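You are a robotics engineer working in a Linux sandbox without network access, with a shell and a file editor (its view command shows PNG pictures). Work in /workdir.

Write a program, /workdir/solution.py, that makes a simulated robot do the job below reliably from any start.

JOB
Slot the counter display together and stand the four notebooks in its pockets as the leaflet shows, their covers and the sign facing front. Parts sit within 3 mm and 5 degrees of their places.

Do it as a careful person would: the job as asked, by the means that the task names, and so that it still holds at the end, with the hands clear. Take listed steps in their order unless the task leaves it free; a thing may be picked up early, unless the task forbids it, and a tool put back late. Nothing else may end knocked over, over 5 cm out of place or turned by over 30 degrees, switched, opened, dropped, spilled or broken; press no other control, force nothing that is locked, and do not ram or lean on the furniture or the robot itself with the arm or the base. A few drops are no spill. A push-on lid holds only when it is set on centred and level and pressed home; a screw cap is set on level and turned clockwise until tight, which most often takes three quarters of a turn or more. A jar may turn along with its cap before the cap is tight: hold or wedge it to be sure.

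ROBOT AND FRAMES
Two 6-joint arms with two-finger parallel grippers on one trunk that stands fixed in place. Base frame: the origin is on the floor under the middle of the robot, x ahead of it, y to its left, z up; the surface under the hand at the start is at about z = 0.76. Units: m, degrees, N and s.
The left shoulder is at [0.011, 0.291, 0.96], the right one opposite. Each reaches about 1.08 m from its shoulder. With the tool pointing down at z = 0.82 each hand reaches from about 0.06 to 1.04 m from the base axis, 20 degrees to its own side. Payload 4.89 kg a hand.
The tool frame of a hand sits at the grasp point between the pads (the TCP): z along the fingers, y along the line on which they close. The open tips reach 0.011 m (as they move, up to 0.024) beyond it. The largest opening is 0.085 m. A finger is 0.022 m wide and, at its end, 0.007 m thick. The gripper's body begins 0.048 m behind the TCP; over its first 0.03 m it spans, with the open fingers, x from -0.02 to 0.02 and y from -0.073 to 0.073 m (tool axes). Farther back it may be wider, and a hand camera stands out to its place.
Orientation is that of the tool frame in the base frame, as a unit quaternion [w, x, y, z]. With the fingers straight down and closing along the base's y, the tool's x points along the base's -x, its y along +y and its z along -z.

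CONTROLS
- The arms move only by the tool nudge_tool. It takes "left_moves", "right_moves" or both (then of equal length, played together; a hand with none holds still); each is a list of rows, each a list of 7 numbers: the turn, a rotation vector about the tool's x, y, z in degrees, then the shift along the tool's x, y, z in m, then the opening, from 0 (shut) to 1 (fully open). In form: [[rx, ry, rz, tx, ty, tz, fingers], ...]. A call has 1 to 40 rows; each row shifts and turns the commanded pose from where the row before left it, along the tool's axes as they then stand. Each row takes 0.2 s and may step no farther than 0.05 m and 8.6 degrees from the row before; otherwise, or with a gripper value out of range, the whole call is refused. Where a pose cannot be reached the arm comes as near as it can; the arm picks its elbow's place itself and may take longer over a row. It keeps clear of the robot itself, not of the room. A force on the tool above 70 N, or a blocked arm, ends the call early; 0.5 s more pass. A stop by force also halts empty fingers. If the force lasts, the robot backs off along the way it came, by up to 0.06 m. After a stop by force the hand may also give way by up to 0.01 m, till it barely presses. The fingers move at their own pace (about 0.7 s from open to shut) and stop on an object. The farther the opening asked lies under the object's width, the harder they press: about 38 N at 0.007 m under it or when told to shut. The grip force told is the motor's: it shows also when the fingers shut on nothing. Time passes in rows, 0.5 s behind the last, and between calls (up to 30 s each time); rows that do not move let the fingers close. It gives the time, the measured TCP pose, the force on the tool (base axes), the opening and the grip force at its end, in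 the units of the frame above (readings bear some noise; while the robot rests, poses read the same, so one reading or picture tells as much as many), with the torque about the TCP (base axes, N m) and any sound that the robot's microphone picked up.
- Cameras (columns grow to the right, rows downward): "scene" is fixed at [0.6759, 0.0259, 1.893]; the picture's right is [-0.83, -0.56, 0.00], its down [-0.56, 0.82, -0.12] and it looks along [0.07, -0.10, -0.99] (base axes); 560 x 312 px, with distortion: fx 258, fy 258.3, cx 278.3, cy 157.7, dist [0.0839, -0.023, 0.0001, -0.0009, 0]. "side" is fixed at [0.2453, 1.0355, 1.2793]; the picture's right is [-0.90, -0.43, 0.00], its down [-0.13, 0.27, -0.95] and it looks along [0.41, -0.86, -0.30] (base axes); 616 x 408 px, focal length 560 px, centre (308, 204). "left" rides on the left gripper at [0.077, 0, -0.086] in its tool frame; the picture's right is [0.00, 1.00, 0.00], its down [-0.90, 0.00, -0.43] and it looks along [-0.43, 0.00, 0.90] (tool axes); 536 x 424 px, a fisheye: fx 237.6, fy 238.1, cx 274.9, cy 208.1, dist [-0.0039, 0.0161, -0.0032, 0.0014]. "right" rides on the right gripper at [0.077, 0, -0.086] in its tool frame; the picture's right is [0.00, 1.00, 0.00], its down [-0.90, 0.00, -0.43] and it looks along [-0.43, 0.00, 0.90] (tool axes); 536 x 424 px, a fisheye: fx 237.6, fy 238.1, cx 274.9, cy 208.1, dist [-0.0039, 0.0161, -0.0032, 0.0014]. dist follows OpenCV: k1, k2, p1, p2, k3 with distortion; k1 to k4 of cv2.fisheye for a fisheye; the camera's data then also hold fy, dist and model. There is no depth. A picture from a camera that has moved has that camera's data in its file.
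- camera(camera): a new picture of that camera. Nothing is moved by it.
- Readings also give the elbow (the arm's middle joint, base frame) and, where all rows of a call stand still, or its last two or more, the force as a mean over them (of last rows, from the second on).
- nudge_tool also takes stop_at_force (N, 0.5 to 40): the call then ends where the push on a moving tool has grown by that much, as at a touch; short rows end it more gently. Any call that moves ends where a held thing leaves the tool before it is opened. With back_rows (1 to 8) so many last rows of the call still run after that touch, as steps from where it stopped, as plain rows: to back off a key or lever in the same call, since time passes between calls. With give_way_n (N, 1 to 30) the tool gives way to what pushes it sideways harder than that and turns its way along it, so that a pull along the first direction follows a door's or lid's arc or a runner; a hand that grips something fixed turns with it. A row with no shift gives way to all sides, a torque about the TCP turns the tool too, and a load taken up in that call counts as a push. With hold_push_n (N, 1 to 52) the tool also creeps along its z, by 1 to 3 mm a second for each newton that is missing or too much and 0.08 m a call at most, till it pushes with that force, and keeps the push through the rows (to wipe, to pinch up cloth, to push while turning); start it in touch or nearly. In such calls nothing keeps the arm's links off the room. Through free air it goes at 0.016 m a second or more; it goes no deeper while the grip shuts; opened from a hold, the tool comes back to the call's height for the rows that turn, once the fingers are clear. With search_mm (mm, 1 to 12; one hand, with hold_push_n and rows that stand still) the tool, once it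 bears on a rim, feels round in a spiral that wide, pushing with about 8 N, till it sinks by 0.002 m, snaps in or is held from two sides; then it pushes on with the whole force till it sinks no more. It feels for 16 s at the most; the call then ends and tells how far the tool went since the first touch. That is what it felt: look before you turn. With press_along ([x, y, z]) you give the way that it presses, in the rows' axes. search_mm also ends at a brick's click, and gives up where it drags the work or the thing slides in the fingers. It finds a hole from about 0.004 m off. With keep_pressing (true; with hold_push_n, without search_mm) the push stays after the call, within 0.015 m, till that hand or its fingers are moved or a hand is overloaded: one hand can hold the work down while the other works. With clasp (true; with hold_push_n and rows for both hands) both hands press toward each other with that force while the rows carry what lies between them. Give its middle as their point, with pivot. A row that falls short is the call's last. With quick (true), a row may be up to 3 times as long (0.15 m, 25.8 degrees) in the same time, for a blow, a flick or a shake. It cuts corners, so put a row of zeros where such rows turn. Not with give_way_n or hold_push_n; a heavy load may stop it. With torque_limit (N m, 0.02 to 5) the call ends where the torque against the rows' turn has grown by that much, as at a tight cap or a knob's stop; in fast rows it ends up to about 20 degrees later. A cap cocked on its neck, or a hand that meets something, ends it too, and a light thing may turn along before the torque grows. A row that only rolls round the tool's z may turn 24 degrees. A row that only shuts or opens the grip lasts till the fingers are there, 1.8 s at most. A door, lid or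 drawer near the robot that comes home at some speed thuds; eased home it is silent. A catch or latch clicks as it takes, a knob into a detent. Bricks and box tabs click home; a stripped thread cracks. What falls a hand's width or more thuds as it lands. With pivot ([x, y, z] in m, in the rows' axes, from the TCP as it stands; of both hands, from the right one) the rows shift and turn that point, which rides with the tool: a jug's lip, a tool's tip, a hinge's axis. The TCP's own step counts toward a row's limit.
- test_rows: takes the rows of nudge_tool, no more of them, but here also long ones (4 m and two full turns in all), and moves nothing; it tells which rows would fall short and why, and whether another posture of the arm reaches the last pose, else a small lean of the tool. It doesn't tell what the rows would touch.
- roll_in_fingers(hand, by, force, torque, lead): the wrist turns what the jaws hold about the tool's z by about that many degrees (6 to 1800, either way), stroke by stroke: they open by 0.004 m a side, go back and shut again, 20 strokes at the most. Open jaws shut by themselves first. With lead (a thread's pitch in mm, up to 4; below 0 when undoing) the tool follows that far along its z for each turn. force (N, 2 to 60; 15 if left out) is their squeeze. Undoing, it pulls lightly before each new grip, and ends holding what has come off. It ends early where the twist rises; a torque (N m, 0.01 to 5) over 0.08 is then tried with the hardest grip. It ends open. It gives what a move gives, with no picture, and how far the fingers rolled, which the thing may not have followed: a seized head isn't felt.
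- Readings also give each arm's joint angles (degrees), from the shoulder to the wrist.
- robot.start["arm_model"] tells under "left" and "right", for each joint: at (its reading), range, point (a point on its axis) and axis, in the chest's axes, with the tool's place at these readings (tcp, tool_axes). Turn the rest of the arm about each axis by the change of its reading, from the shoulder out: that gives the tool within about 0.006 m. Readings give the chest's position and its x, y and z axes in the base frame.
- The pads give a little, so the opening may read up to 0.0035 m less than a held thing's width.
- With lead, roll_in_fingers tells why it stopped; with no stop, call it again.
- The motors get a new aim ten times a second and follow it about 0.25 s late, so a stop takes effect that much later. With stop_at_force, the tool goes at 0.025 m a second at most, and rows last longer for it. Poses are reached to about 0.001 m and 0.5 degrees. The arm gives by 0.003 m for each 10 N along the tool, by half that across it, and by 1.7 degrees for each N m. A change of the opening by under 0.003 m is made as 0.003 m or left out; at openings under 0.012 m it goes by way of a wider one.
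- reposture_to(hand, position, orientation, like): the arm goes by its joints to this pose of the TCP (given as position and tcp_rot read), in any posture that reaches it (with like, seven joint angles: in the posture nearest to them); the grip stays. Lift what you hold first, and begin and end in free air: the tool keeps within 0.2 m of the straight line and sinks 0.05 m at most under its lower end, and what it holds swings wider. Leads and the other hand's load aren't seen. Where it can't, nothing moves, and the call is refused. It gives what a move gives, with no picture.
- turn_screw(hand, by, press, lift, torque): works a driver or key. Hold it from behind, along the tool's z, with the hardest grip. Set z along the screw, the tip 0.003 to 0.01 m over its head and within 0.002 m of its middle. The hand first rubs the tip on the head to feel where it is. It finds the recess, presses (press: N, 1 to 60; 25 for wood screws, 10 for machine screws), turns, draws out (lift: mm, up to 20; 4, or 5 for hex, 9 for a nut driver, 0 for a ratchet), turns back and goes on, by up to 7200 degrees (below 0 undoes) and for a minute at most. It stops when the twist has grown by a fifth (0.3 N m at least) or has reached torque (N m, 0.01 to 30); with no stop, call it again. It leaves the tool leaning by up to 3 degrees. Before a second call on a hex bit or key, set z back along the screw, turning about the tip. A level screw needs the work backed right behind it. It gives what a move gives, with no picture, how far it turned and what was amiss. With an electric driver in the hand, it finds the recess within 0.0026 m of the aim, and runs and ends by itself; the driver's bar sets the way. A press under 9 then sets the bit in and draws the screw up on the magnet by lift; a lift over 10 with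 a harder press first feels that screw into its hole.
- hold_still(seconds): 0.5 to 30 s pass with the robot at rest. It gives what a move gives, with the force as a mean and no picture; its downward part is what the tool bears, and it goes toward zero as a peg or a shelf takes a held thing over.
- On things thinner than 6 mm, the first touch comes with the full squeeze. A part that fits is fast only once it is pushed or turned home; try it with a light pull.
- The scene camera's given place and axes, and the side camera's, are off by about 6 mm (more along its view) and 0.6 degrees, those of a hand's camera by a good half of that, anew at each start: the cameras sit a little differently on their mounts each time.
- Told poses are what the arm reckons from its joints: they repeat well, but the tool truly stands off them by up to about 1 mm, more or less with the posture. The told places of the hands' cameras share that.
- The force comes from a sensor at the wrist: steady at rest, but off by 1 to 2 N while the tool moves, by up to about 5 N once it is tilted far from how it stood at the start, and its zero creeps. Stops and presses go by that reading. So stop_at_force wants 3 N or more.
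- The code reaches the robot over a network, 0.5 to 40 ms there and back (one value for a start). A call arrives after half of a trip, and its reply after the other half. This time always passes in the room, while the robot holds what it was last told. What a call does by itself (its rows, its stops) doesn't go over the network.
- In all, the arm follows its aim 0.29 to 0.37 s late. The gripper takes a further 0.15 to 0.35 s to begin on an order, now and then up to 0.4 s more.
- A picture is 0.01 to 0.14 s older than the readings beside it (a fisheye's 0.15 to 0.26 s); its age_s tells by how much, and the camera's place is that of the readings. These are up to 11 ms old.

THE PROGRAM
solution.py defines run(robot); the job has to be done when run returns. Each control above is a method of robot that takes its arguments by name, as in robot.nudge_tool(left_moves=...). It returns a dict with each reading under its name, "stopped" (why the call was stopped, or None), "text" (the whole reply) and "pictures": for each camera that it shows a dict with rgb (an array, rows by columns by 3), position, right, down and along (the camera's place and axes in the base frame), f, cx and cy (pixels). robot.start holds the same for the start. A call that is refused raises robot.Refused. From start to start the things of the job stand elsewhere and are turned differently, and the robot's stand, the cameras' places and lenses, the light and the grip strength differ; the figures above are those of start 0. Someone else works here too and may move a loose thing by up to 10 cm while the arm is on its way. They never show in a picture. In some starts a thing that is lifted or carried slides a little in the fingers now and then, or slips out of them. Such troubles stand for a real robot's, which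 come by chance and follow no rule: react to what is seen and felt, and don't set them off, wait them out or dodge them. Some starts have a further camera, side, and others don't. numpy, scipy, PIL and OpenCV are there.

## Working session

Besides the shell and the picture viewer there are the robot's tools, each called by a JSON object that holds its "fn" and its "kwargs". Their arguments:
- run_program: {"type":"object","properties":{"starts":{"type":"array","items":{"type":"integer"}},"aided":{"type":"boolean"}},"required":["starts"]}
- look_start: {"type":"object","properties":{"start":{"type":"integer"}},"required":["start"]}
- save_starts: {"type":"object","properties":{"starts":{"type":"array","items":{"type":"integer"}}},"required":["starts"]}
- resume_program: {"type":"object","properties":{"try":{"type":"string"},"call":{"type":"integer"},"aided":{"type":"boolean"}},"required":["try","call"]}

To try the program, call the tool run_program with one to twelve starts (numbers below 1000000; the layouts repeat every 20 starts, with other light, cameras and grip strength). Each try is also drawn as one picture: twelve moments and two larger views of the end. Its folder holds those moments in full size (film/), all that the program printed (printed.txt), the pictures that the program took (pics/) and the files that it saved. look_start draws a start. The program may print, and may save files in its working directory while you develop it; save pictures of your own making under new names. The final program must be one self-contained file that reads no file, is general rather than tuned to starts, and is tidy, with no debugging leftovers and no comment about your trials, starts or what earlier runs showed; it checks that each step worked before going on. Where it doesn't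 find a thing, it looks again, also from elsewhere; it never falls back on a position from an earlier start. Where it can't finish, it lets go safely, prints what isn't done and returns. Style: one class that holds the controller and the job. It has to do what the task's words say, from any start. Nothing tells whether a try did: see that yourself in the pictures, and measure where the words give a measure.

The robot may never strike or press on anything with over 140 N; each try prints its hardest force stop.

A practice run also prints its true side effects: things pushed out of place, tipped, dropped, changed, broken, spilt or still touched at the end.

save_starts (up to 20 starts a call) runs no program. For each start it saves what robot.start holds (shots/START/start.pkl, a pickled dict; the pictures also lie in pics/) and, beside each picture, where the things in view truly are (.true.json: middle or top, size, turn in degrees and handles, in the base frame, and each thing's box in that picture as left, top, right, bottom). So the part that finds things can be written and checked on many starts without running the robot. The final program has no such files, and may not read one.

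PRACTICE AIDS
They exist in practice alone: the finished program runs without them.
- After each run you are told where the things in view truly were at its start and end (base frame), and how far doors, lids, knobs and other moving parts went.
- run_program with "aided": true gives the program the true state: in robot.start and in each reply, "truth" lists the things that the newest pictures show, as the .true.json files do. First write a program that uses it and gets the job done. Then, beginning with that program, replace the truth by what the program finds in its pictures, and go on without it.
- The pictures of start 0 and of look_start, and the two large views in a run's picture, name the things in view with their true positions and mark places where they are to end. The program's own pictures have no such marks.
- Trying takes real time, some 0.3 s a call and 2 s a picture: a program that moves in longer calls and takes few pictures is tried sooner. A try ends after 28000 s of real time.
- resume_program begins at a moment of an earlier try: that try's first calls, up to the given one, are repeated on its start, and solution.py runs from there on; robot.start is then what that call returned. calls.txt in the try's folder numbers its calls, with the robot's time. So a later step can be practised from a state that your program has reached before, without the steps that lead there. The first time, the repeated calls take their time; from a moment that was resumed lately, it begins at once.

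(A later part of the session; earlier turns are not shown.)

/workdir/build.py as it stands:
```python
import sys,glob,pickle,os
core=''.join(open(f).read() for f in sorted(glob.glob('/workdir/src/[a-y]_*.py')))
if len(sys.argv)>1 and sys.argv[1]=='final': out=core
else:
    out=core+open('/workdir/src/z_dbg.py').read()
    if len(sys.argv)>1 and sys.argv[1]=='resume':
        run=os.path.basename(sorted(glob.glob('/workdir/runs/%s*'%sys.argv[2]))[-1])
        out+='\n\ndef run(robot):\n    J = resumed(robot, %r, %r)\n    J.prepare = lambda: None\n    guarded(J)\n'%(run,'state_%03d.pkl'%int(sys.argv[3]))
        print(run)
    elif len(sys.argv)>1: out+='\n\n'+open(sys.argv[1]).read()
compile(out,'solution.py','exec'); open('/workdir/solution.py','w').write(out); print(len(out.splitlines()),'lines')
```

{"fn": "resume_program", "kwargs": {"try": "064_start203", "call": 162, "aided": true}}

```text
start 203: the program ran to its end; ended at 397 s after 3 calls; force stops 0; side effects: display low is still touched; picture: runs/065_start203/film.png
truly, at the start (base frame, m): plywood cheek middle [0.754, -0.147, 0.816], turned -91.0 degrees; plywood cheek middle [0.753, -0.187, 0.816], turned -91.0 degrees; plywood cheek middle [0.753, -0.227, 0.816], turned -91.0 degrees; low cross panel middle [0.574, 0.33, 0.795], turned -95.0 degrees; medium cross panel middle [0.624, 0.326, 0.808], turned -95.0 degrees; tall cross panel middle [0.674, 0.321, 0.82], turned -95.0 degrees; display sign middle [0.721, 0.316, 0.881], turned -95.0 degrees; green display notebook middle [0.773, -0.376, 0.841], turned -74.0 degrees; purple display notebook middle [0.821, -0.362, 0.841], turned -74.0 degrees; red display notebook middle [0.869, -0.348, 0.841], turned -74.0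 degrees; orange display notebook middle [0.917, -0.334, 0.841], turned -74.0 degrees; cheek holder middle [0.753, -0.187, 0.773], turned -91.0 degrees; notebook holder middle [0.845, -0.355, 0.781], turned -74.0 degrees; panel holder middle [0.649, 0.323, 0.775], turned -95.0 degrees; display base middle [0.75, 0.02, 0.785], turned -90.0 degrees
truly, at the end (base frame, m): plywood cheek middle [0.751, 0.124, 0.818], turned -90.0 degrees; plywood cheek middle [0.748, 0.023, 0.812], turned -89.0 degrees; plywood cheek middle [0.75, -0.083, 0.812], turned -90.0 degrees; low cross panel middle [0.716, 0.02, 0.837], turned -88.0 degrees; medium cross panel middle [0.624, 0.326, 0.808], turned -95.0 degrees; tall cross panel middle [0.674, 0.321, 0.82], turned -95.0 degrees; display sign middle [0.721, 0.316, 0.881], turned -95.0 degrees; green display notebook middle [0.773, -0.376, 0.841], turned -74.0 degrees; purple display notebook middle [0.821, -0.362, 0.841], turned -74.0 degrees; red display notebook middle [0.869, -0.348, 0.841], turned -74.0 degrees; orange display notebook middle [0.917, -0.334, 0.841], turned -74.0 degrees; display base middle [0.748, 0.02, 0.785], turned -89.0 degrees; cheek holder middle [0.753, -0.188, 0.773], turned -91.0 degrees; panel holder middle [0.649, 0.323, 0.775], turned -95.0 degrees; leaflet middle [1.062, -0.042, 0.893], turned -86.0 degrees; notebook holder middle [0.845, -0.355, 0.781], turned -74.0 degrees
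w: [0.2069, -0.3601, 1.354]
left joints allow a turn about the tool's z of: [100.0, -240.0]
chest position: [-0.0005, 0.0001, 0.9599]
chest axes: [[1.0, 0.0, 0.0005], [0.0, 1.0, 0.0], [-0.0005, 0.0, 1.0]]
plywood cheek [0.751, 0.124, 0.818] 6 [0.765, 0.87]
plywood cheek [0.748, 0.023, 0.812] 4 [0.764, 0.861]
plywood cheek [0.75, -0.083, 0.812] 1 [0.764, 0.86]
low cross panel [0.715, 0.02, 0.837] 5 [0.799, 0.875]
medium cross panel [0.624, 0.326, 0.808] 0 [0.768, 0.848]
tall cross panel [0.674, 0.321, 0.82] 0 [0.768, 0.873]
display sign [0.721, 0.316, 0.881] 2 [0.768, 0.993]
green display notebook [0.773, -0.376, 0.841] 0 [0.768, 0.914]
purple display notebook [0.821, -0.362, 0.841] 0 [0.768, 0.914]
red display notebook [0.869, -0.348, 0.841] 0 [0.768, 0.914]
orange display notebook [0.917, -0.334, 0.841] 0 [0.768, 0.914]
display base [0.748, 0.02, 0.785] 0 [0.76, 0.81]
cheek holder [0.753, -0.188, 0.773] 0 [0.76, 0.786]
panel holder [0.649, 0.323, 0.775] 0 [0.76, 0.79]
leaflet [1.062, -0.042, 0.893] 0 [0.76, 1.025]
notebook holder [0.845, -0.355, 0.781] 0 [0.76, 0.803]
left plywood cheek [0.751, 0.124, 0.818] 6 [0.765, 0.87]
left plywood cheek [0.748, 0.023, 0.812] 4 [0.764, 0.861]
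left plywood cheek [0.75, -0.083, 0.812] 1 [0.764, 0.86]
left low cross panel [0.715, 0.02, 0.837] 5 [0.799, 0.875]
left medium cross panel [0.624, 0.326, 0.808] 0 [0.768, 0.848]
left tall cross panel [0.674, 0.321, 0.82] 0 [0.768, 0.873]
left cheek holder [0.753, -0.188, 0.773] 0 [0.76, 0.786]
left panel holder [0.649, 0.323, 0.775] 0 [0.76, 0.79]
right plywood cheek [0.751, 0.124, 0.818] 6 [0.765, 0.87]
right plywood cheek [0.748, 0.023, 0.812] 4 [0.764, 0.861]
right plywood cheek [0.75, -0.083, 0.812] 1 [0.764, 0.86]
right low cross panel [0.715, 0.02, 0.837] 5 [0.799, 0.875]
right medium cross panel [0.624, 0.326, 0.808] 0 [0.768, 0.848]
right tall cross panel [0.674, 0.321, 0.82] 0 [0.768, 0.873]
right cheek holder [0.753, -0.188, 0.773] 0 [0.76, 0.786]
right panel holder [0.649, 0.323, 0.775] 0 [0.76, 0.79]
scene plywood cheek [0.751, 0.124, 0.818] 6 [0.765, 0.87]
scene plywood cheek [0.748, 0.023, 0.812] 4 [0.764, 0.861]
scene plywood cheek [0.75, -0.083, 0.812] 1 [0.764, 0.86]
scene low cross panel [0.716, 0.02, 0.837] 5 [0.799, 0.875]
scene medium cross panel [0.624, 0.326, 0.808] 0 [0.768, 0.848]
scene tall cross panel [0.674, 0.321, 0.82] 0 [0.768, 0.873]
scene cheek holder [0.753, -0.188, 0.773] 0 [0.76, 0.786]
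scene panel holder [0.649, 0.323, 0.775] 0 [0.76, 0.79]
```

{"fn": "resume_program", "kwargs": {"try": "064_start203", "call": 164, "aided": true}}

```text
start 203: the program ran to its end; ended at 402 s after 3 calls; force stops 0; side effects: none; picture: runs/066_start203/film.png
truly, at the start (base frame, m): plywood cheek middle [0.754, -0.147, 0.816], turned -91.0 degrees; plywood cheek middle [0.753, -0.187, 0.816], turned -91.0 degrees; plywood cheek middle [0.753, -0.227, 0.816], turned -91.0 degrees; low cross panel middle [0.574, 0.33, 0.795], turned -95.0 degrees; medium cross panel middle [0.624, 0.326, 0.808], turned -95.0 degrees; tall cross panel middle [0.674, 0.321, 0.82], turned -95.0 degrees; display sign middle [0.721, 0.316, 0.881], turned -95.0 degrees; green display notebook middle [0.773, -0.376, 0.841], turned -74.0 degrees; purple display notebook middle [0.821, -0.362, 0.841], turned -74.0 degrees; red display notebook middle [0.869, -0.348, 0.841], turned -74.0 degrees; orange display notebook middle [0.917, -0.334, 0.841], turned -74.0 degrees; cheek holder middle [0.753, -0.187, 0.773], turned -91.0 degrees; notebook holder middle [0.845, -0.355, 0.781], turned -74.0 degrees; panel holder middle [0.649, 0.323, 0.775], turned -95.0 degrees; display base middle [0.75, 0.02, 0.785], turned -90.0 degrees
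truly, at the end (base frame, m): plywood cheek middle [0.751, 0.124, 0.818], turned -90.0 degrees; plywood cheek middle [0.748, 0.023, 0.812], turned -89.0 degrees; plywood cheek middle [0.75, -0.083, 0.812], turned -90.0 degrees; low cross panel middle [0.716, 0.02, 0.837], turned -88.0 degrees; medium cross panel middle [0.624, 0.326, 0.808], turned -95.0 degrees; tall cross panel middle [0.674, 0.321, 0.82], turned -95.0 degrees; display sign middle [0.721, 0.316, 0.881], turned -95.0 degrees; green display notebook middle [0.773, -0.376, 0.841], turned -74.0 degrees; purple display notebook middle [0.821, -0.362, 0.841], turned -74.0 degrees; red display notebook middle [0.869, -0.348, 0.841], turned -74.0 degrees; orange display notebook middle [0.917, -0.334, 0.841], turned -74.0 degrees; display base middle [0.748, 0.02, 0.785], turned -89.0 degrees; cheek holder middle [0.753, -0.188, 0.773], turned -91.0 degrees; leaflet middle [1.062, -0.042, 0.893], turned -86.0 degrees; panel holder middle [0.649, 0.323, 0.775], turned -95.0 degrees; notebook holder middle [0.845, -0.355, 0.781], turned -74.0 degrees
ht_elbow: [0.207, -0.3601, 1.3541]
left joints allow a turn about the tool's z of: [100.0, -240.0]
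chest position: [-0.0001, 0.0001, 0.9599]
chest axes: [[1.0, 0.0, 0.0], [0.0, 1.0, 0.0], [0.0, 0.0, 1.0]]
plywood cheek [0.751, 0.124, 0.818] 6 [0.765, 0.87]
plywood cheek [0.748, 0.023, 0.812] 4 [0.764, 0.861]
plywood cheek [0.75, -0.083, 0.812] 1 [0.764, 0.86]
low cross panel [0.716, 0.02, 0.837] 5 [0.799, 0.875]
medium cross panel [0.624, 0.326, 0.808] 0 [0.768, 0.848]
tall cross panel [0.674, 0.321, 0.82] 0 [0.768, 0.873]
display sign [0.721, 0.316, 0.881] 2 [0.768, 0.993]
green display notebook [0.773, -0.376, 0.841] 0 [0.768, 0.914]
purple display notebook [0.821, -0.362, 0.841] 0 [0.768, 0.914]
red display notebook [0.869, -0.348, 0.841] 0 [0.768, 0.914]
orange display notebook [0.917, -0.334, 0.841] 0 [0.768, 0.914]
display base [0.748, 0.02, 0.785] 0 [0.76, 0.81]
cheek holder [0.753, -0.188, 0.773] 0 [0.76, 0.786]
leaflet [1.062, -0.042, 0.893] 0 [0.76, 1.025]
panel holder [0.649, 0.323, 0.775] 0 [0.76, 0.79]
notebook holder [0.845, -0.355, 0.781] 0 [0.76, 0.803]
left plywood cheek [0.751, 0.124, 0.818] 6 [0.765, 0.87]
left plywood cheek [0.748, 0.023, 0.812] 4 [0.764, 0.861]
left plywood cheek [0.75, -0.083, 0.812] 1 [0.764, 0.86]
left low cross panel [0.716, 0.02, 0.837] 5 [0.799, 0.875]
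left medium cross panel [0.624, 0.326, 0.808] 0 [0.768, 0.848]
left tall cross panel [0.674, 0.321, 0.82] 0 [0.768, 0.873]
left cheek holder [0.753, -0.188, 0.773] 0 [0.76, 0.786]
left panel holder [0.649, 0.323, 0.775] 0 [0.76, 0.79]
right plywood cheek [0.751, 0.124, 0.818] 6 [0.765, 0.87]
right plywood cheek [0.748, 0.023, 0.812] 4 [0.764, 0.861]
right plywood cheek [0.75, -0.083, 0.812] 1 [0.764, 0.86]
right low cross panel [0.716, 0.02, 0.837] 5 [0.799, 0.875]
right medium cross panel [0.624, 0.326, 0.808] 0 [0.768, 0.848]
right tall cross panel [0.674, 0.321, 0.82] 0 [0.768, 0.873]
right cheek holder [0.753, -0.188, 0.773] 0 [0.76, 0.786]
right panel holder [0.649, 0.323, 0.775] 0 [0.76, 0.79]
scene plywood cheek [0.751, 0.124, 0.818] 6 [0.765, 0.87]
scene plywood cheek [0.748, 0.023, 0.812] 4 [0.764, 0.861]
scene plywood cheek [0.75, -0.083, 0.812] 1 [0.764, 0.86]
scene low cross panel [0.716, 0.02, 0.837] 5 [0.799, 0.875]
scene medium cross panel [0.624, 0.326, 0.808] 0 [0.768, 0.848]
scene tall cross panel [0.674, 0.321, 0.82] 0 [0.768, 0.873]
scene cheek holder [0.753, -0.188, 0.773] 0 [0.76, 0.786]
scene panel holder [0.649, 0.323, 0.775] 0 [0.76, 0.79]
```

```bash
cd /workdir && ls runs/065_start203/pics | head -20; head -c 1500 runs/065_start203/printed.txt; python3 - <<'E'
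from PIL import Image
import glob
fs=sorted(glob.glob('/workdir/runs/065_start203/pics/*_left.png'))[-1:]+sorted(glob.glob('/workdir/runs/065_start203/pics/*_right.png'))[-1:]
S=Image.new('RGB',(1608,636))
for i,f in enumerate(fs): S.paste(Image.open(f).convert('RGB').resize((804,636),Image.LANCZOS),(804*i,0))
S.save('/workdir/v/a.png'); print(fs)
E
cat > x60.py <<'E'
def run(robot):
    print([l for l in robot.start['text'].split('\n') if l.startswith(('left_pos', 'left_ft', 'left_finger', 'left_grasp', 'left_wrist')) or ':' not in l or 'stop' in l])
    r = robot.camera(camera='scene')
    for t in r.get('truth') or []:
        if 'cross' in t['name'] or 'cheek' in t['name'] or 'base' in t['name']:
            print(t['name'], t['centre'], t['yaw'], t.get('tilt'), t['foot_top_z'])
E
python3 build.py x60.py
```

```text
197_left.json
197_left.png
198_right.json
198_right.png
199_scene.json
199_scene.png
time: 396.5
left_position: [0.7157, 0.0001, 0.832]
left_tcp_rot: [0.002, 0.7, 0.714, -0.002]
left_ft_force: [-5.4, -0.2, 14.2]
left_wrist_torque: [0.11, 0.1, 0.16]
left_finger_gap: 0.004
left_grasp_force: 16.7
left_joint angles: [22.6, 47.7, 0.0, 68.3, 116.2, 89.7, -66.3]
left_elbow: [0.3479, 0.2931, 1.2459]
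right_position: [0.5903, -0.053, 0.9477]
right_tcp_rot: [0.407, -0.236, 0.876, 0.108]
right_ft_force: [1.9, 3.4, 0.1]
right_wrist_torque: [-0.28, 0.16, -0.18]
right_finger_gap: 0.0853
right_grasp_force: 0.0
right_joint angles: [19.7, 22.0, 0.0, 124.4, 195.7, 82.2, -6.9]
right_elbow: [0.2069, -0.3601, 1.354]
left joints allow a turn about the tool's z of: [100.0, -240.0]
chest position: [-0.0005, 0.0001, 0.9599]
chest axes: [[1.0, 0.0, 0.0005], [0.0, 1.0, 0.0], [-0.0005, 0.0, 1.0]]
plywood cheek [0.751, 0.124, 0.818] 6 [0.765, 0.87]
plywood cheek [0.748, 0.023, 0.812] 4 [0.764, 0.861]
plywood cheek [0.75, -0.083, 0.812] 1 [0.764, 0.86]
low cross panel [0.715, 0.02, 0.837] 5 [0.799, 0.875]
medium cross panel [0.624, 0.326, 0.808] 0 [0.768, 0.848]
tall cross panel [0.674, 0.321, 0.82] 0 [0.768, 0.873]
display sign [0.721, 0.316, 0.881] 2 [0.768, 0.993]
green display notebook [0.773, -0.376, 0.841] 0 [0.768, 0.914]
purple display notebook [0.821, -0.362, 0.841] 0 [0.768, 0.914]
red display notebook [0.869, -0.348, 0.841] 0 [0.768, 0.914]
orange display notebook [0.917, -0.334, 0.841] 0 [0.768, 0.914]
display base [0.748, 0.02, 0.785] 0 [0.76, 0.81]
cheek holder [0.753, -0.188['/workdir/runs/065_start203/pics/197_left.png', '/workdir/runs/065_start203/pics/198_right.png']
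2759 lines
```

View /workdir/v/a.png

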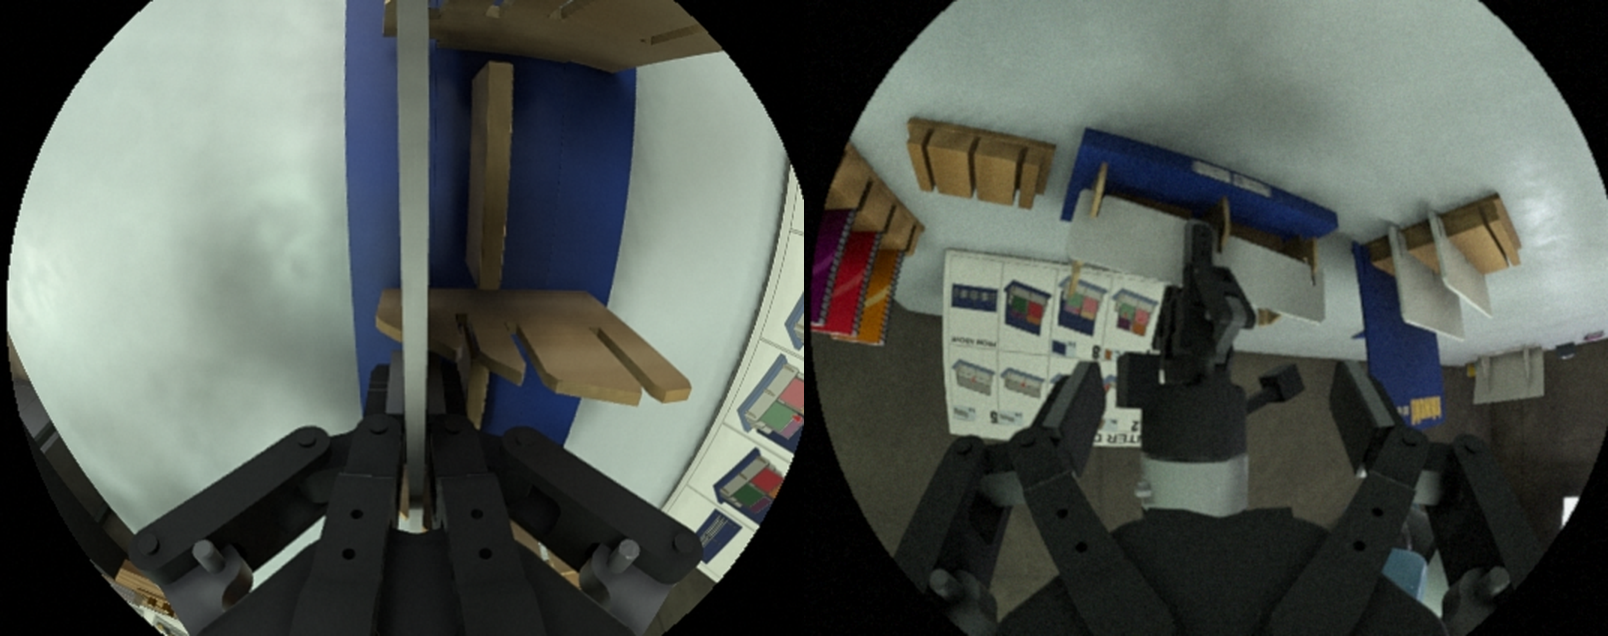

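{"fn": "resume_program", "kwargs": {"try": "064_start203", "call": 158, "aided": true}}

```text
start 203: the program ran to its end; ended at 384 s after 1 calls; force stops 0; side effects: display low is still touched; picture: runs/067_start203/film.png
truly, at the start (base frame, m): plywood cheek middle [0.754, -0.147, 0.816], turned -91.0 degrees; plywood cheek middle [0.753, -0.187, 0.816], turned -91.0 degrees; plywood cheek middle [0.753, -0.227, 0.816], turned -91.0 degrees; low cross panel middle [0.574, 0.33, 0.795], turned -95.0 degrees; medium cross panel middle [0.624, 0.326, 0.808], turned -95.0 degrees; tall cross panel middle [0.674, 0.321, 0.82], turned -95.0 degrees; display sign middle [0.721, 0.316, 0.881], turned -95.0 degrees; green display notebook middle [0.773, -0.376, 0.841], turned -74.0 degrees; purple display notebook middle [0.821, -0.362, 0.841], turned -74.0 degrees; red display notebook middle [0.869, -0.348, 0.841], turned -74.0 degrees; orange display notebook middle [0.917, -0.334, 0.841], turned -74.0 degrees; cheek holder middle [0.753, -0.187, 0.773], turned -91.0 degrees; notebook holder middle [0.845, -0.355, 0.781], turned -74.0 degrees; panel holder middle [0.649, 0.323, 0.775], turned -95.0 degrees; display base middle [0.75, 0.02, 0.785], turned -90.0 degrees
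truly, at the end (base frame, m): plywood cheek middle [0.754, 0.124, 0.82], turned -89.0 degrees; plywood cheek middle [0.749, 0.021, 0.813], turned -89.0 degrees; plywood cheek middle [0.75, -0.082, 0.813], turned -89.0 degrees; low cross panel middle [0.716, 0.02, 0.858], turned -89.0 degrees; medium cross panel middle [0.624, 0.326, 0.808], turned -95.0 degrees; tall cross panel middle [0.674, 0.321, 0.82], turned -95.0 degrees; display sign middle [0.721, 0.316, 0.881], turned -95.0 degrees; green display notebook middle [0.773, -0.376, 0.841], turned -74.0 degrees; purple display notebook middle [0.821, -0.362, 0.841], turned -74.0 degrees; red display notebook middle [0.869, -0.348, 0.841], turned -74.0 degrees; orange display notebook middle [0.917, -0.334, 0.841], turned -74.0 degrees; display base middle [0.748, 0.02, 0.785], turned -89.0 degrees; cheek holder middle [0.753, -0.188, 0.773], turned -91.0 degrees; leaflet middle [1.062, -0.042, 0.893], turned -86.0 degrees; panel holder middle [0.649, 0.323, 0.775], turned -95.0 degrees; notebook holder middle [0.845, -0.355, 0.781], turned -74.0 degrees
['taken']
plywood cheek [0.754, 0.124, 0.82] -89.0 10 [0.764, 0.875]
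plywood cheek [0.749, 0.021, 0.813] -89.0 1 [0.764, 0.862]
plywood cheek [0.75, -0.082, 0.813] -89.0 1 [0.764, 0.861]
low cross panel [0.716, 0.02, 0.858] -89.0 0 [0.83, 0.885]
medium cross panel [0.624, 0.326, 0.808] -95.0 0 [0.768, 0.848]
tall cross panel [0.674, 0.321, 0.82] -95.0 0 [0.768, 0.873]
display base [0.748, 0.02, 0.785] -89.0 0 [0.76, 0.81]
cheek holder [0.753, -0.188, 0.773] -91.0 0 [0.76, 0.786]
```

{"fn": "resume_program", "kwargs": {"try": "064_start203", "call": 160, "aided": true}}

```text
start 203: the program ran to its end; ended at 388 s after 1 calls; force stops 0; side effects: display low is still touched; picture: runs/068_start203/film.png
truly, at the start (base frame, m): plywood cheek middle [0.754, -0.147, 0.816], turned -91.0 degrees; plywood cheek middle [0.753, -0.187, 0.816], turned -91.0 degrees; plywood cheek middle [0.753, -0.227, 0.816], turned -91.0 degrees; low cross panel middle [0.574, 0.33, 0.795], turned -95.0 degrees; medium cross panel middle [0.624, 0.326, 0.808], turned -95.0 degrees; tall cross panel middle [0.674, 0.321, 0.82], turned -95.0 degrees; display sign middle [0.721, 0.316, 0.881], turned -95.0 degrees; green display notebook middle [0.773, -0.376, 0.841], turned -74.0 degrees; purple display notebook middle [0.821, -0.362, 0.841], turned -74.0 degrees; red display notebook middle [0.869, -0.348, 0.841], turned -74.0 degrees; orange display notebook middle [0.917, -0.334, 0.841], turned -74.0 degrees; cheek holder middle [0.753, -0.187, 0.773], turned -91.0 degrees; notebook holder middle [0.845, -0.355, 0.781], turned -74.0 degrees; panel holder middle [0.649, 0.323, 0.775], turned -95.0 degrees; display base middle [0.75, 0.02, 0.785], turned -90.0 degrees
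truly, at the end (base frame, m): plywood cheek middle [0.753, 0.124, 0.82], turned -90.0 degrees; plywood cheek middle [0.748, 0.022, 0.812], turned -89.0 degrees; plywood cheek middle [0.75, -0.082, 0.812], turned -90.0 degrees; low cross panel middle [0.716, 0.02, 0.839], turned -89.0 degrees; medium cross panel middle [0.624, 0.326, 0.808], turned -95.0 degrees; tall cross panel middle [0.674, 0.321, 0.82], turned -95.0 degrees; display sign middle [0.721, 0.316, 0.881], turned -95.0 degrees; green display notebook middle [0.773, -0.376, 0.841], turned -74.0 degrees; purple display notebook middle [0.821, -0.362, 0.841], turned -74.0 degrees; red display notebook middle [0.869, -0.348, 0.841], turned -74.0 degrees; orange display notebook middle [0.917, -0.334, 0.841], turned -74.0 degrees; display base middle [0.748, 0.02, 0.785], turned -89.0 degrees; cheek holder middle [0.753, -0.188, 0.773], turned -91.0 degrees; leaflet middle [1.062, -0.042, 0.893], turned -86.0 degrees; panel holder middle [0.649, 0.323, 0.775], turned -95.0 degrees; notebook holder middle [0.845, -0.355, 0.781], turned -74.0 degrees
['left_position: [0.716, -0.0003, 0.8629]', 'left_ft_force: [-2.9, -2.1, 11.1]', 'left_wrist_torque: [0.04, 0.14, 0.08]', 'left_finger_gap: 0.004', 'left_grasp_force: 16.4']
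plywood cheek [0.753, 0.124, 0.82] -90.0 10 [0.765, 0.875]
plywood cheek [0.748, 0.022, 0.812] -89.0 2 [0.764, 0.861]
plywood cheek [0.75, -0.082, 0.812] -90.0 0 [0.764, 0.861]
low cross panel [0.716, 0.02, 0.839] -89.0 7 [0.798, 0.881]
medium cross panel [0.624, 0.326, 0.808] -95.0 0 [0.768, 0.848]
tall cross panel [0.674, 0.321, 0.82] -95.0 0 [0.768, 0.873]
display base [0.748, 0.02, 0.785] -89.0 0 [0.76, 0.81]
cheek holder [0.753, -0.188, 0.773] -91.0 0 [0.76, 0.786]
```

{"fn": "resume_program", "kwargs": {"try": "064_start203", "call": 161, "aided": true}}

```text
start 203: the program ran to its end; ended at 394 s after 1 calls; force stops 0; side effects: display low is still touched; picture: runs/069_start203/film.png
truly, at the start (base frame, m): plywood cheek middle [0.754, -0.147, 0.816], turned -91.0 degrees; plywood cheek middle [0.753, -0.187, 0.816], turned -91.0 degrees; plywood cheek middle [0.753, -0.227, 0.816], turned -91.0 degrees; low cross panel middle [0.574, 0.33, 0.795], turned -95.0 degrees; medium cross panel middle [0.624, 0.326, 0.808], turned -95.0 degrees; tall cross panel middle [0.674, 0.321, 0.82], turned -95.0 degrees; display sign middle [0.721, 0.316, 0.881], turned -95.0 degrees; green display notebook middle [0.773, -0.376, 0.841], turned -74.0 degrees; purple display notebook middle [0.821, -0.362, 0.841], turned -74.0 degrees; red display notebook middle [0.869, -0.348, 0.841], turned -74.0 degrees; orange display notebook middle [0.917, -0.334, 0.841], turned -74.0 degrees; cheek holder middle [0.753, -0.187, 0.773], turned -91.0 degrees; notebook holder middle [0.845, -0.355, 0.781], turned -74.0 degrees; panel holder middle [0.649, 0.323, 0.775], turned -95.0 degrees; display base middle [0.75, 0.02, 0.785], turned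 -90.0 degrees
truly, at the end (base frame, m): plywood cheek middle [0.752, 0.124, 0.818], turned -90.0 degrees; plywood cheek middle [0.748, 0.023, 0.812], turned -89.0 degrees; plywood cheek middle [0.75, -0.083, 0.812], turned -90.0 degrees; low cross panel middle [0.716, 0.02, 0.838], turned -89.0 degrees; medium cross panel middle [0.624, 0.326, 0.808], turned -95.0 degrees; tall cross panel middle [0.674, 0.321, 0.82], turned -95.0 degrees; display sign middle [0.721, 0.316, 0.881], turned -95.0 degrees; green display notebook middle [0.773, -0.376, 0.841], turned -74.0 degrees; purple display notebook middle [0.821, -0.362, 0.841], turned -74.0 degrees; red display notebook middle [0.869, -0.348, 0.841], turned -74.0 degrees; orange display notebook middle [0.917, -0.334, 0.841], turned -74.0 degrees; display base middle [0.748, 0.02, 0.785], turned -89.0 degrees; cheek holder middle [0.753, -0.188, 0.773], turned -91.0 degrees; panel holder middle [0.649, 0.323, 0.775], turned -95.0 degrees; leaflet middle [1.062, -0.042, 0.893], turned -86.0 degrees; notebook holder middle [0.845, -0.355, 0.781], turned -74.0 degrees
['left_position: [0.7157, 0.0001, 0.8515]', 'left_ft_force: [-4.9, -2.4, 14.5]', 'left_wrist_torque: [-0.09, 0.16, 0.16]', 'left_finger_gap: 0.004', 'left_grasp_force: 16.7']
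plywood cheek [0.752, 0.124, 0.818] -90.0 7 [0.765, 0.872]
plywood cheek [0.748, 0.023, 0.812] -89.0 4 [0.764, 0.861]
plywood cheek [0.75, -0.083, 0.812] -90.0 0 [0.764, 0.86]
low cross panel [0.716, 0.02, 0.838] -89.0 6 [0.798, 0.877]
medium cross panel [0.624, 0.326, 0.808] -95.0 0 [0.768, 0.848]
tall cross panel [0.674, 0.321, 0.82] -95.0 0 [0.768, 0.873]
display base [0.748, 0.02, 0.785] -89.0 0 [0.76, 0.81]
cheek holder [0.753, -0.188, 0.773] -91.0 0 [0.76, 0.786]
```

```bash
cd /workdir && sed -n 36,95p runs/064_start203/calls.txt | tr '\n' ';'; echo; grep -h "] grip " runs/0[3-6]*/log.txt | sed 's/.*force \([0-9.]*\).*/\1/' | awk '{b=int($1/4)*4; c[b]++} END{for(k in c) print k, c[k]}' | sort -n; for f in runs/0[4-6]*/log.txt; do echo -n "$(basename $(dirname $f)):$(grep -m1 '] grip ' $f | sed 's/.*force \([0-9.]*\).*/\1/') "; done
```

```text
36 89.5 s camera;37 91.7 s nudge_tool;38 97.6 s nudge_tool;39 97.6 s camera;40 99.0 s nudge_tool;41 101.6 s nudge_tool;42 103.2 s nudge_tool;43 107.4 s nudge_tool;44 114.1 s nudge_tool;45 122.9 s nudge_tool;46 122.9 s camera;47 123.0 s camera;48 126.2 s nudge_tool;49 126.2 s camera;50 126.3 s camera;51 128.4 s nudge_tool;52 135.2 s nudge_tool;53 137.4 s nudge_tool;54 139.1 s nudge_tool;55 142.2 s nudge_tool;56 148.8 s nudge_tool;57 150.7 s nudge_tool;58 152.7 s nudge_tool;59 154.9 s nudge_tool;60 158.3 s nudge_tool;61 160.3 s nudge_tool;62 162.1 s nudge_tool;63 166.2 s nudge_tool;64 168.2 s nudge_tool;65 170.2 s nudge_tool;66 170.2 s camera;67 172.4 s nudge_tool;68 178.0 s nudge_tool;69 178.0 s camera;70 179.4 s nudge_tool;71 182.2 s nudge_tool;72 183.8 s nudge_tool;73 188.0 s nudge_tool;74 193.7 s nudge_tool;75 195.7 s nudge_tool;76 204.9 s nudge_tool;77 204.9 s camera;78 205.0 s camera;79 208.2 s nudge_tool;80 208.2 s camera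;81 208.3 s camera;82 210.0 s nudge_tool;83 210.0 s camera;84 210.1 s camera;85 211.7 s nudge_tool;86 211.7 s camera;87 211.8 s camera;88 214.1 s nudge_tool;89 222.2 s nudge_tool;90 223.4 s nudge_tool;91 225.5 s nudge_tool;92 228.9 s nudge_tool;93 236.6 s nudge_tool;94 238.6 s nudge_tool;95 240.3 s nudge_tool;
16 72
20 81
24 81
28 138
32 126
36 97
40 23
44 1
040_start42: 041_start42: 042_start42:20.6 043_start102:30.9 043_start103:33.1 043_start104:34.2 043_start105:28.6 043_start106:34.6 043_start107:16.9 043_start108:28.1 043_start109:31.5 046_start110:22.7 046_start111:19.8 046_start112:16.2 046_start113:34.7 046_start114:25.1 046_start117:34.1 046_start118:31.2 046_start124:19.6 047_start114: 050_start114: 051_start117:38.1 054_start117: 055_start117: 056_start130:16.6 056_start131:37.4 056_start133:32.2 056_start134:32.7 056_start135:18.7 056_start136:19.7 056_start137:26.2 057_start138:40.3 057_start139:36.2 057_start140:26.6 057_start141:32.9 058_start142:36.8 058_start143:29.8 058_start144:31.1 058_start145:23.0 058_start146:28.0 058_start147:30.1 060_start147:29.9 060_start148:34.2 060_start149:18.5 060_start150:23.4 060_start151:27.1 060_start152:23.7 061_start148: 062_start148:37.8 063_start152: 
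```

{"fn": "resume_program", "kwargs": {"try": "064_start203", "call": 103, "aided": true}}

```text
start 203: the program ran to its end; ended at 257 s after 1 calls; force stops 0; side effects: none; picture: runs/070_start203/film.png
truly, at the start (base frame, m): plywood cheek middle [0.754, -0.147, 0.816], turned -91.0 degrees; plywood cheek middle [0.753, -0.187, 0.816], turned -91.0 degrees; plywood cheek middle [0.753, -0.227, 0.816], turned -91.0 degrees; low cross panel middle [0.574, 0.33, 0.795], turned -95.0 degrees; medium cross panel middle [0.624, 0.326, 0.808], turned -95.0 degrees; tall cross panel middle [0.674, 0.321, 0.82], turned -95.0 degrees; display sign middle [0.721, 0.316, 0.881], turned -95.0 degrees; green display notebook middle [0.773, -0.376, 0.841], turned -74.0 degrees; purple display notebook middle [0.821, -0.362, 0.841], turned -74.0 degrees; red display notebook middle [0.869, -0.348, 0.841], turned -74.0 degrees; orange display notebook middle [0.917, -0.334, 0.841], turned -74.0 degrees; cheek holder middle [0.753, -0.187, 0.773], turned -91.0 degrees; notebook holder middle [0.845, -0.355, 0.781], turned -74.0 degrees; panel holder middle [0.649, 0.323, 0.775], turned -95.0 degrees; display base middle [0.75, 0.02, 0.785], turned -90.0 degrees
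truly, at the end (base frame, m): plywood cheek middle [0.753, 0.123, 0.82], turned -90.0 degrees; plywood cheek middle [0.749, 0.021, 0.813], turned -89.0 degrees; plywood cheek middle [0.752, -0.227, 0.816], turned -91.0 degrees; low cross panel middle [0.574, 0.33, 0.795], turned -95.0 degrees; medium cross panel middle [0.624, 0.326, 0.808], turned -95.0 degrees; tall cross panel middle [0.674, 0.321, 0.82], turned -95.0 degrees; display sign middle [0.721, 0.316, 0.881], turned -95.0 degrees; green display notebook middle [0.773, -0.376, 0.841], turned -74.0 degrees; purple display notebook middle [0.821, -0.362, 0.841], turned -74.0 degrees; red display notebook middle [0.869, -0.348, 0.841], turned -74.0 degrees; orange display notebook middle [0.917, -0.334, 0.841], turned -74.0 degrees; cheek holder middle [0.753, -0.187, 0.773], turned -91.0 degrees; notebook holder middle [0.845, -0.355, 0.781], turned -74.0 degrees; display base middle [0.748, 0.02, 0.785], turned -89.0 degrees; leaflet middle [1.062, -0.042, 0.893], turned -86.0 degrees; panel holder middle [0.649, 0.323, 0.775], turned -95.0 degrees
['taken']
plywood cheek [0.753, 0.123, 0.82] -90.0 10 [0.764, 0.875]
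plywood cheek [0.749, 0.021, 0.813] -89.0 2 [0.764, 0.862]
plywood cheek [0.752, -0.227, 0.816] -91.0 0 [0.768, 0.864]
low cross panel [0.574, 0.33, 0.795] -95.0 0 [0.768, 0.823]
medium cross panel [0.624, 0.326, 0.808] -95.0 0 [0.768, 0.848]
tall cross panel [0.674, 0.321, 0.82] -95.0 0 [0.768, 0.873]
cheek holder [0.753, -0.187, 0.773] -91.0 0 [0.76, 0.786]
display base [0.748, 0.02, 0.785] -89.0 0 [0.76, 0.81]
```

{"fn": "resume_program", "kwargs": {"try": "064_start202", "call": 172, "aided": true}}

```text
start 202: the program ran to its end; ended at 445 s after 1 calls; force stops 0; side effects: display medium is still touched; picture: runs/071_start202/film.png
truly, at the start (base frame, m): plywood cheek middle [0.782, -0.276, 0.816], turned -127.0 degrees; plywood cheek middle [0.758, -0.308, 0.816], turned -127.0 degrees; plywood cheek middle [0.734, -0.34, 0.816], turned -127.0 degrees; low cross panel middle [0.717, 0.218, 0.795], turned -83.0 degrees; medium cross panel middle [0.767, 0.224, 0.808], turned -83.0 degrees; tall cross panel middle [0.816, 0.229, 0.82], turned -83.0 degrees; display sign middle [0.863, 0.235, 0.881], turned -83.0 degrees; green display notebook middle [0.662, -0.452, 0.841], turned -98.0 degrees; purple display notebook middle [0.712, -0.459, 0.841], turned -98.0 degrees; red display notebook middle [0.761, -0.466, 0.841], turned -98.0 degrees; orange display notebook middle [0.811, -0.472, 0.841], turned -98.0 degrees; notebook holder middle [0.737, -0.462, 0.781], turned -98.0 degrees; cheek holder middle [0.758, -0.308, 0.773], turned -127.0 degrees; panel holder middle [0.792, 0.227, 0.775], turned -83.0 degrees
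truly, at the end (base frame, m): plywood cheek middle [0.8, 0.022, 0.812], turned -90.0 degrees; plywood cheek middle [0.8, -0.08, 0.812], turned -89.0 degrees; plywood cheek middle [0.8, -0.184, 0.812], turned -90.0 degrees; low cross panel middle [0.768, -0.081, 0.808], turned -90.0 degrees; medium cross panel middle [0.784, -0.08, 0.882], turned -90.0 degrees; tall cross panel middle [0.816, 0.229, 0.82], turned -83.0 degrees; display sign middle [0.863, 0.235, 0.881], turned -83.0 degrees; green display notebook middle [0.662, -0.452, 0.841], turned -98.0 degrees; purple display notebook middle [0.712, -0.459, 0.841], turned -98.0 degrees; red display notebook middle [0.761, -0.466, 0.841], turned -98.0 degrees; orange display notebook middle [0.811, -0.472, 0.841], turned -98.0 degrees; display base middle [0.8, -0.08, 0.785], turned -90.0 degrees; cheek holder middle [0.758, -0.309, 0.773], turned -127.0 degrees; panel holder middle [0.792, 0.227, 0.775], turned -83.0 degrees; leaflet middle [1.044, -0.247, 0.893], turned -82.0 degrees; notebook holder middle [0.737, -0.462, 0.781], turned -98.0 degrees
['taken']
plywood cheek [0.8, 0.022, 0.812] -90.0 1 [0.764, 0.86]
plywood cheek [0.8, -0.08, 0.812] -89.0 1 [0.764, 0.86]
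plywood cheek [0.8, -0.184, 0.812] -90.0 1 [0.764, 0.86]
low cross panel [0.768, -0.081, 0.808] -90.0 2 [0.78, 0.835]
medium cross panel [0.784, -0.08, 0.882] -90.0 0 [0.841, 0.923]
tall cross panel [0.816, 0.229, 0.82] -83.0 0 [0.768, 0.873]
display base [0.8, -0.08, 0.785] -90.0 0 [0.76, 0.81]
cheek holder [0.758, -0.309, 0.773] -127.0 0 [0.76, 0.786]
```

{"fn": "resume_program", "kwargs": {"try": "064_start202", "call": 176, "aided": true}}

```text
start 202: the program ran to its end; ended at 460 s after 1 calls; force stops 0; side effects: display medium is still touched; picture: runs/072_start202/film.png
truly, at the start (base frame, m): plywood cheek middle [0.782, -0.276, 0.816], turned -127.0 degrees; plywood cheek middle [0.758, -0.308, 0.816], turned -127.0 degrees; plywood cheek middle [0.734, -0.34, 0.816], turned -127.0 degrees; low cross panel middle [0.717, 0.218, 0.795], turned -83.0 degrees; medium cross panel middle [0.767, 0.224, 0.808], turned -83.0 degrees; tall cross panel middle [0.816, 0.229, 0.82], turned -83.0 degrees; display sign middle [0.863, 0.235, 0.881], turned -83.0 degrees; green display notebook middle [0.662, -0.452, 0.841], turned -98.0 degrees; purple display notebook middle [0.712, -0.459, 0.841], turned -98.0 degrees; red display notebook middle [0.761, -0.466, 0.841], turned -98.0 degrees; orange display notebook middle [0.811, -0.472, 0.841], turned -98.0 degrees; notebook holder middle [0.737, -0.462, 0.781], turned -98.0 degrees; cheek holder middle [0.758, -0.308, 0.773], turned -127.0 degrees; panel holder middle [0.792, 0.227, 0.775], turned -83.0 degrees
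truly, at the end (base frame, m): plywood cheek middle [0.8, 0.023, 0.812], turned -90.0 degrees; plywood cheek middle [0.8, -0.08, 0.812], turned -90.0 degrees; plywood cheek middle [0.8, -0.184, 0.812], turned -90.0 degrees; low cross panel middle [0.768, -0.08, 0.809], turned -90.0 degrees; medium cross panel middle [0.784, -0.084, 0.847], turned -90.0 degrees; tall cross panel middle [0.816, 0.229, 0.82], turned -83.0 degrees; display sign middle [0.863, 0.235, 0.881], turned -83.0 degrees; green display notebook middle [0.662, -0.452, 0.841], turned -98.0 degrees; purple display notebook middle [0.712, -0.459, 0.841], turned -98.0 degrees; red display notebook middle [0.761, -0.466, 0.841], turned -98.0 degrees; orange display notebook middle [0.811, -0.472, 0.841], turned -98.0 degrees; display base middle [0.8, -0.08, 0.785], turned -90.0 degrees; panel holder middle [0.792, 0.227, 0.775], turned -83.0 degrees; cheek holder middle [0.758, -0.309, 0.773], turned -127.0 degrees; leaflet middle [1.044, -0.247, 0.893], turned -82.0 degrees; notebook holder middle [0.737, -0.462, 0.781], turned -98.0 degrees
['left_position: [0.7847, -0.0125, 0.8643]', 'left_ft_force: [-1.7, -0.1, 19.0]', 'left_wrist_torque: [0.04, 0.07, -0.04]', 'left_finger_gap: 0.004', 'left_grasp_force: 18.8']
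plywood cheek [0.8, 0.023, 0.812] -90.0 0 [0.764, 0.86]
plywood cheek [0.8, -0.08, 0.812] -90.0 0 [0.764, 0.86]
plywood cheek [0.8, -0.184, 0.812] -90.0 1 [0.764, 0.86]
low cross panel [0.768, -0.08, 0.809] -90.0 2 [0.78, 0.839]
medium cross panel [0.784, -0.084, 0.847] -90.0 0 [0.807, 0.888]
tall cross panel [0.816, 0.229, 0.82] -83.0 0 [0.768, 0.873]
display base [0.8, -0.08, 0.785] -90.0 0 [0.76, 0.81]
cheek holder [0.758, -0.309, 0.773] -127.0 0 [0.76, 0.786]
```

{"fn": "resume_program", "kwargs": {"try": "064_start202", "call": 174, "aided": true}}

```text
start 202: the program ran to its end; ended at 451 s after 1 calls; force stops 0; side effects: display medium is still touched; picture: runs/073_start202/film.png
truly, at the start (base frame, m): plywood cheek middle [0.782, -0.276, 0.816], turned -127.0 degrees; plywood cheek middle [0.758, -0.308, 0.816], turned -127.0 degrees; plywood cheek middle [0.734, -0.34, 0.816], turned -127.0 degrees; low cross panel middle [0.717, 0.218, 0.795], turned -83.0 degrees; medium cross panel middle [0.767, 0.224, 0.808], turned -83.0 degrees; tall cross panel middle [0.816, 0.229, 0.82], turned -83.0 degrees; display sign middle [0.863, 0.235, 0.881], turned -83.0 degrees; green display notebook middle [0.662, -0.452, 0.841], turned -98.0 degrees; purple display notebook middle [0.712, -0.459, 0.841], turned -98.0 degrees; red display notebook middle [0.761, -0.466, 0.841], turned -98.0 degrees; orange display notebook middle [0.811, -0.472, 0.841], turned -98.0 degrees; notebook holder middle [0.737, -0.462, 0.781], turned -98.0 degrees; cheek holder middle [0.758, -0.308, 0.773], turned -127.0 degrees; panel holder middle [0.792, 0.227, 0.775], turned -83.0 degrees
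truly, at the end (base frame, m): plywood cheek middle [0.8, 0.022, 0.812], turned -90.0 degrees; plywood cheek middle [0.8, -0.081, 0.812], turned -90.0 degrees; plywood cheek middle [0.8, -0.185, 0.812], turned -90.0 degrees; low cross panel middle [0.768, -0.081, 0.808], turned -90.0 degrees; medium cross panel middle [0.784, -0.082, 0.857], turned -90.0 degrees; tall cross panel middle [0.816, 0.229, 0.82], turned -83.0 degrees; display sign middle [0.863, 0.235, 0.881], turned -83.0 degrees; green display notebook middle [0.662, -0.452, 0.841], turned -98.0 degrees; purple display notebook middle [0.712, -0.459, 0.841], turned -98.0 degrees; red display notebook middle [0.761, -0.466, 0.841], turned -98.0 degrees; orange display notebook middle [0.811, -0.472, 0.841], turned -98.0 degrees; display base middle [0.8, -0.08, 0.785], turned -90.0 degrees; panel holder middle [0.792, 0.227, 0.775], turned -83.0 degrees; cheek holder middle [0.758, -0.309, 0.773], turned -127.0 degrees; leaflet middle [1.044, -0.247, 0.893], turned -82.0 degrees; notebook holder middle [0.737, -0.462, 0.781], turned -98.0 degrees
['left_position: [0.7848, -0.0112, 0.8946]', 'left_ft_force: [-1.1, 0.7, 4.8]', 'left_wrist_torque: [-0.2, 0.01, -0.04]', 'left_finger_gap: 0.004', 'left_grasp_force: 18.9']
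plywood cheek [0.8, 0.022, 0.812] -90.0 1 [0.764, 0.86]
plywood cheek [0.8, -0.081, 0.812] -90.0 0 [0.764, 0.86]
plywood cheek [0.8, -0.185, 0.812] -90.0 2 [0.764, 0.86]
low cross panel [0.768, -0.081, 0.808] -90.0 1 [0.78, 0.835]
medium cross panel [0.784, -0.082, 0.857] -90.0 4 [0.808, 0.905]
tall cross panel [0.816, 0.229, 0.82] -83.0 0 [0.768, 0.873]
display base [0.8, -0.08, 0.785] -90.0 0 [0.76, 0.81]
cheek holder [0.758, -0.309, 0.773] -127.0 0 [0.76, 0.786]
```

{"fn": "resume_program", "kwargs": {"try": "064_start202", "call": 175, "aided": true}}

```text
start 202: the program ran to its end; ended at 457 s after 1 calls; force stops 0; side effects: display medium is still touched; picture: runs/074_start202/film.png
truly, at the start (base frame, m): plywood cheek middle [0.782, -0.276, 0.816], turned -127.0 degrees; plywood cheek middle [0.758, -0.308, 0.816], turned -127.0 degrees; plywood cheek middle [0.734, -0.34, 0.816], turned -127.0 degrees; low cross panel middle [0.717, 0.218, 0.795], turned -83.0 degrees; medium cross panel middle [0.767, 0.224, 0.808], turned -83.0 degrees; tall cross panel middle [0.816, 0.229, 0.82], turned -83.0 degrees; display sign middle [0.863, 0.235, 0.881], turned -83.0 degrees; green display notebook middle [0.662, -0.452, 0.841], turned -98.0 degrees; purple display notebook middle [0.712, -0.459, 0.841], turned -98.0 degrees; red display notebook middle [0.761, -0.466, 0.841], turned -98.0 degrees; orange display notebook middle [0.811, -0.472, 0.841], turned -98.0 degrees; notebook holder middle [0.737, -0.462, 0.781], turned -98.0 degrees; cheek holder middle [0.758, -0.308, 0.773], turned -127.0 degrees; panel holder middle [0.792, 0.227, 0.775], turned -83.0 degrees
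truly, at the end (base frame, m): plywood cheek middle [0.8, 0.023, 0.812], turned -90.0 degrees; plywood cheek middle [0.8, -0.08, 0.812], turned -90.0 degrees; plywood cheek middle [0.8, -0.184, 0.812], turned -90.0 degrees; low cross panel middle [0.768, -0.08, 0.81], turned -90.0 degrees; medium cross panel middle [0.784, -0.081, 0.853], turned -90.0 degrees; tall cross panel middle [0.816, 0.229, 0.82], turned -83.0 degrees; display sign middle [0.863, 0.235, 0.881], turned -83.0 degrees; green display notebook middle [0.662, -0.452, 0.841], turned -98.0 degrees; purple display notebook middle [0.712, -0.459, 0.841], turned -98.0 degrees; red display notebook middle [0.761, -0.466, 0.841], turned -98.0 degrees; orange display notebook middle [0.811, -0.472, 0.841], turned -98.0 degrees; display base middle [0.8, -0.08, 0.785], turned -90.0 degrees; panel holder middle [0.792, 0.227, 0.775], turned -83.0 degrees; cheek holder middle [0.758, -0.309, 0.773], turned -127.0 degrees; leaflet middle [1.044, -0.247, 0.893], turned -82.0 degrees; notebook holder middle [0.737, -0.462, 0.781], turned -98.0 degrees
['left_position: [0.7848, -0.0116, 0.8925]', 'left_ft_force: [-1.6, 0.3, 12.1]', 'left_wrist_torque: [0.04, 0.04, -0.04]', 'left_finger_gap: 0.004', 'left_grasp_force: 18.8']
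plywood cheek [0.8, 0.023, 0.812] -90.0 0 [0.764, 0.86]
plywood cheek [0.8, -0.08, 0.812] -90.0 0 [0.764, 0.86]
plywood cheek [0.8, -0.184, 0.812] -90.0 1 [0.764, 0.86]
low cross panel [0.768, -0.08, 0.81] -90.0 2 [0.78, 0.839]
medium cross panel [0.784, -0.081, 0.853] -90.0 3 [0.807, 0.9]
tall cross panel [0.816, 0.229, 0.82] -83.0 0 [0.768, 0.873]
display base [0.8, -0.08, 0.785] -90.0 0 [0.76, 0.81]
cheek holder [0.758, -0.309, 0.773] -127.0 0 [0.76, 0.786]
```

{"fn": "resume_program", "kwargs": {"try": "064_start202", "call": 178, "aided": true}}

```text
start 202: the program ran to its end; ended at 466 s after 1 calls; force stops 0; side effects: none; picture: runs/075_start202/film.png
truly, at the start (base frame, m): plywood cheek middle [0.782, -0.276, 0.816], turned -127.0 degrees; plywood cheek middle [0.758, -0.308, 0.816], turned -127.0 degrees; plywood cheek middle [0.734, -0.34, 0.816], turned -127.0 degrees; low cross panel middle [0.717, 0.218, 0.795], turned -83.0 degrees; medium cross panel middle [0.767, 0.224, 0.808], turned -83.0 degrees; tall cross panel middle [0.816, 0.229, 0.82], turned -83.0 degrees; display sign middle [0.863, 0.235, 0.881], turned -83.0 degrees; green display notebook middle [0.662, -0.452, 0.841], turned -98.0 degrees; purple display notebook middle [0.712, -0.459, 0.841], turned -98.0 degrees; red display notebook middle [0.761, -0.466, 0.841], turned -98.0 degrees; orange display notebook middle [0.811, -0.472, 0.841], turned -98.0 degrees; notebook holder middle [0.737, -0.462, 0.781], turned -98.0 degrees; cheek holder middle [0.758, -0.308, 0.773], turned -127.0 degrees; panel holder middle [0.792, 0.227, 0.775], turned -83.0 degrees
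truly, at the end (base frame, m): plywood cheek middle [0.8, 0.023, 0.812], turned -90.0 degrees; plywood cheek middle [0.8, -0.08, 0.812], turned -90.0 degrees; plywood cheek middle [0.8, -0.184, 0.812], turned -90.0 degrees; low cross panel middle [0.768, -0.08, 0.809], turned -90.0 degrees; medium cross panel middle [0.785, -0.084, 0.848], turned -90.0 degrees; tall cross panel middle [0.816, 0.229, 0.82], turned -83.0 degrees; display sign middle [0.863, 0.235, 0.881], turned -83.0 degrees; green display notebook middle [0.662, -0.452, 0.841], turned -98.0 degrees; purple display notebook middle [0.712, -0.459, 0.841], turned -98.0 degrees; red display notebook middle [0.761, -0.466, 0.841], turned -98.0 degrees; orange display notebook middle [0.811, -0.472, 0.841], turned -98.0 degrees; display base middle [0.8, -0.08, 0.785], turned -90.0 degrees; panel holder middle [0.792, 0.227, 0.775], turned -83.0 degrees; cheek holder middle [0.758, -0.309, 0.773], turned -127.0 degrees; leaflet middle [1.044, -0.247, 0.893], turned -82.0 degrees; notebook holder middle [0.737, -0.462, 0.781], turned -98.0 degrees
['left_position: [0.7842, -0.0111, 0.8956]', 'left_ft_force: [-0.3, -0.4, -0.5]', 'left_wrist_torque: [0.06, -0.03, 0.0]', 'left_finger_gap: 0.012', 'left_grasp_force: 0.1']
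plywood cheek [0.8, 0.023, 0.812] -90.0 0 [0.764, 0.86]
plywood cheek [0.8, -0.08, 0.812] -90.0 0 [0.764, 0.86]
plywood cheek [0.8, -0.184, 0.812] -90.0 1 [0.764, 0.86]
low cross panel [0.768, -0.08, 0.809] -90.0 2 [0.78, 0.839]
medium cross panel [0.785, -0.084, 0.848] -90.0 1 [0.807, 0.888]
tall cross panel [0.816, 0.229, 0.82] -83.0 0 [0.768, 0.873]
display base [0.8, -0.08, 0.785] -90.0 0 [0.76, 0.81]
cheek holder [0.758, -0.309, 0.773] -127.0 0 [0.76, 0.786]
```

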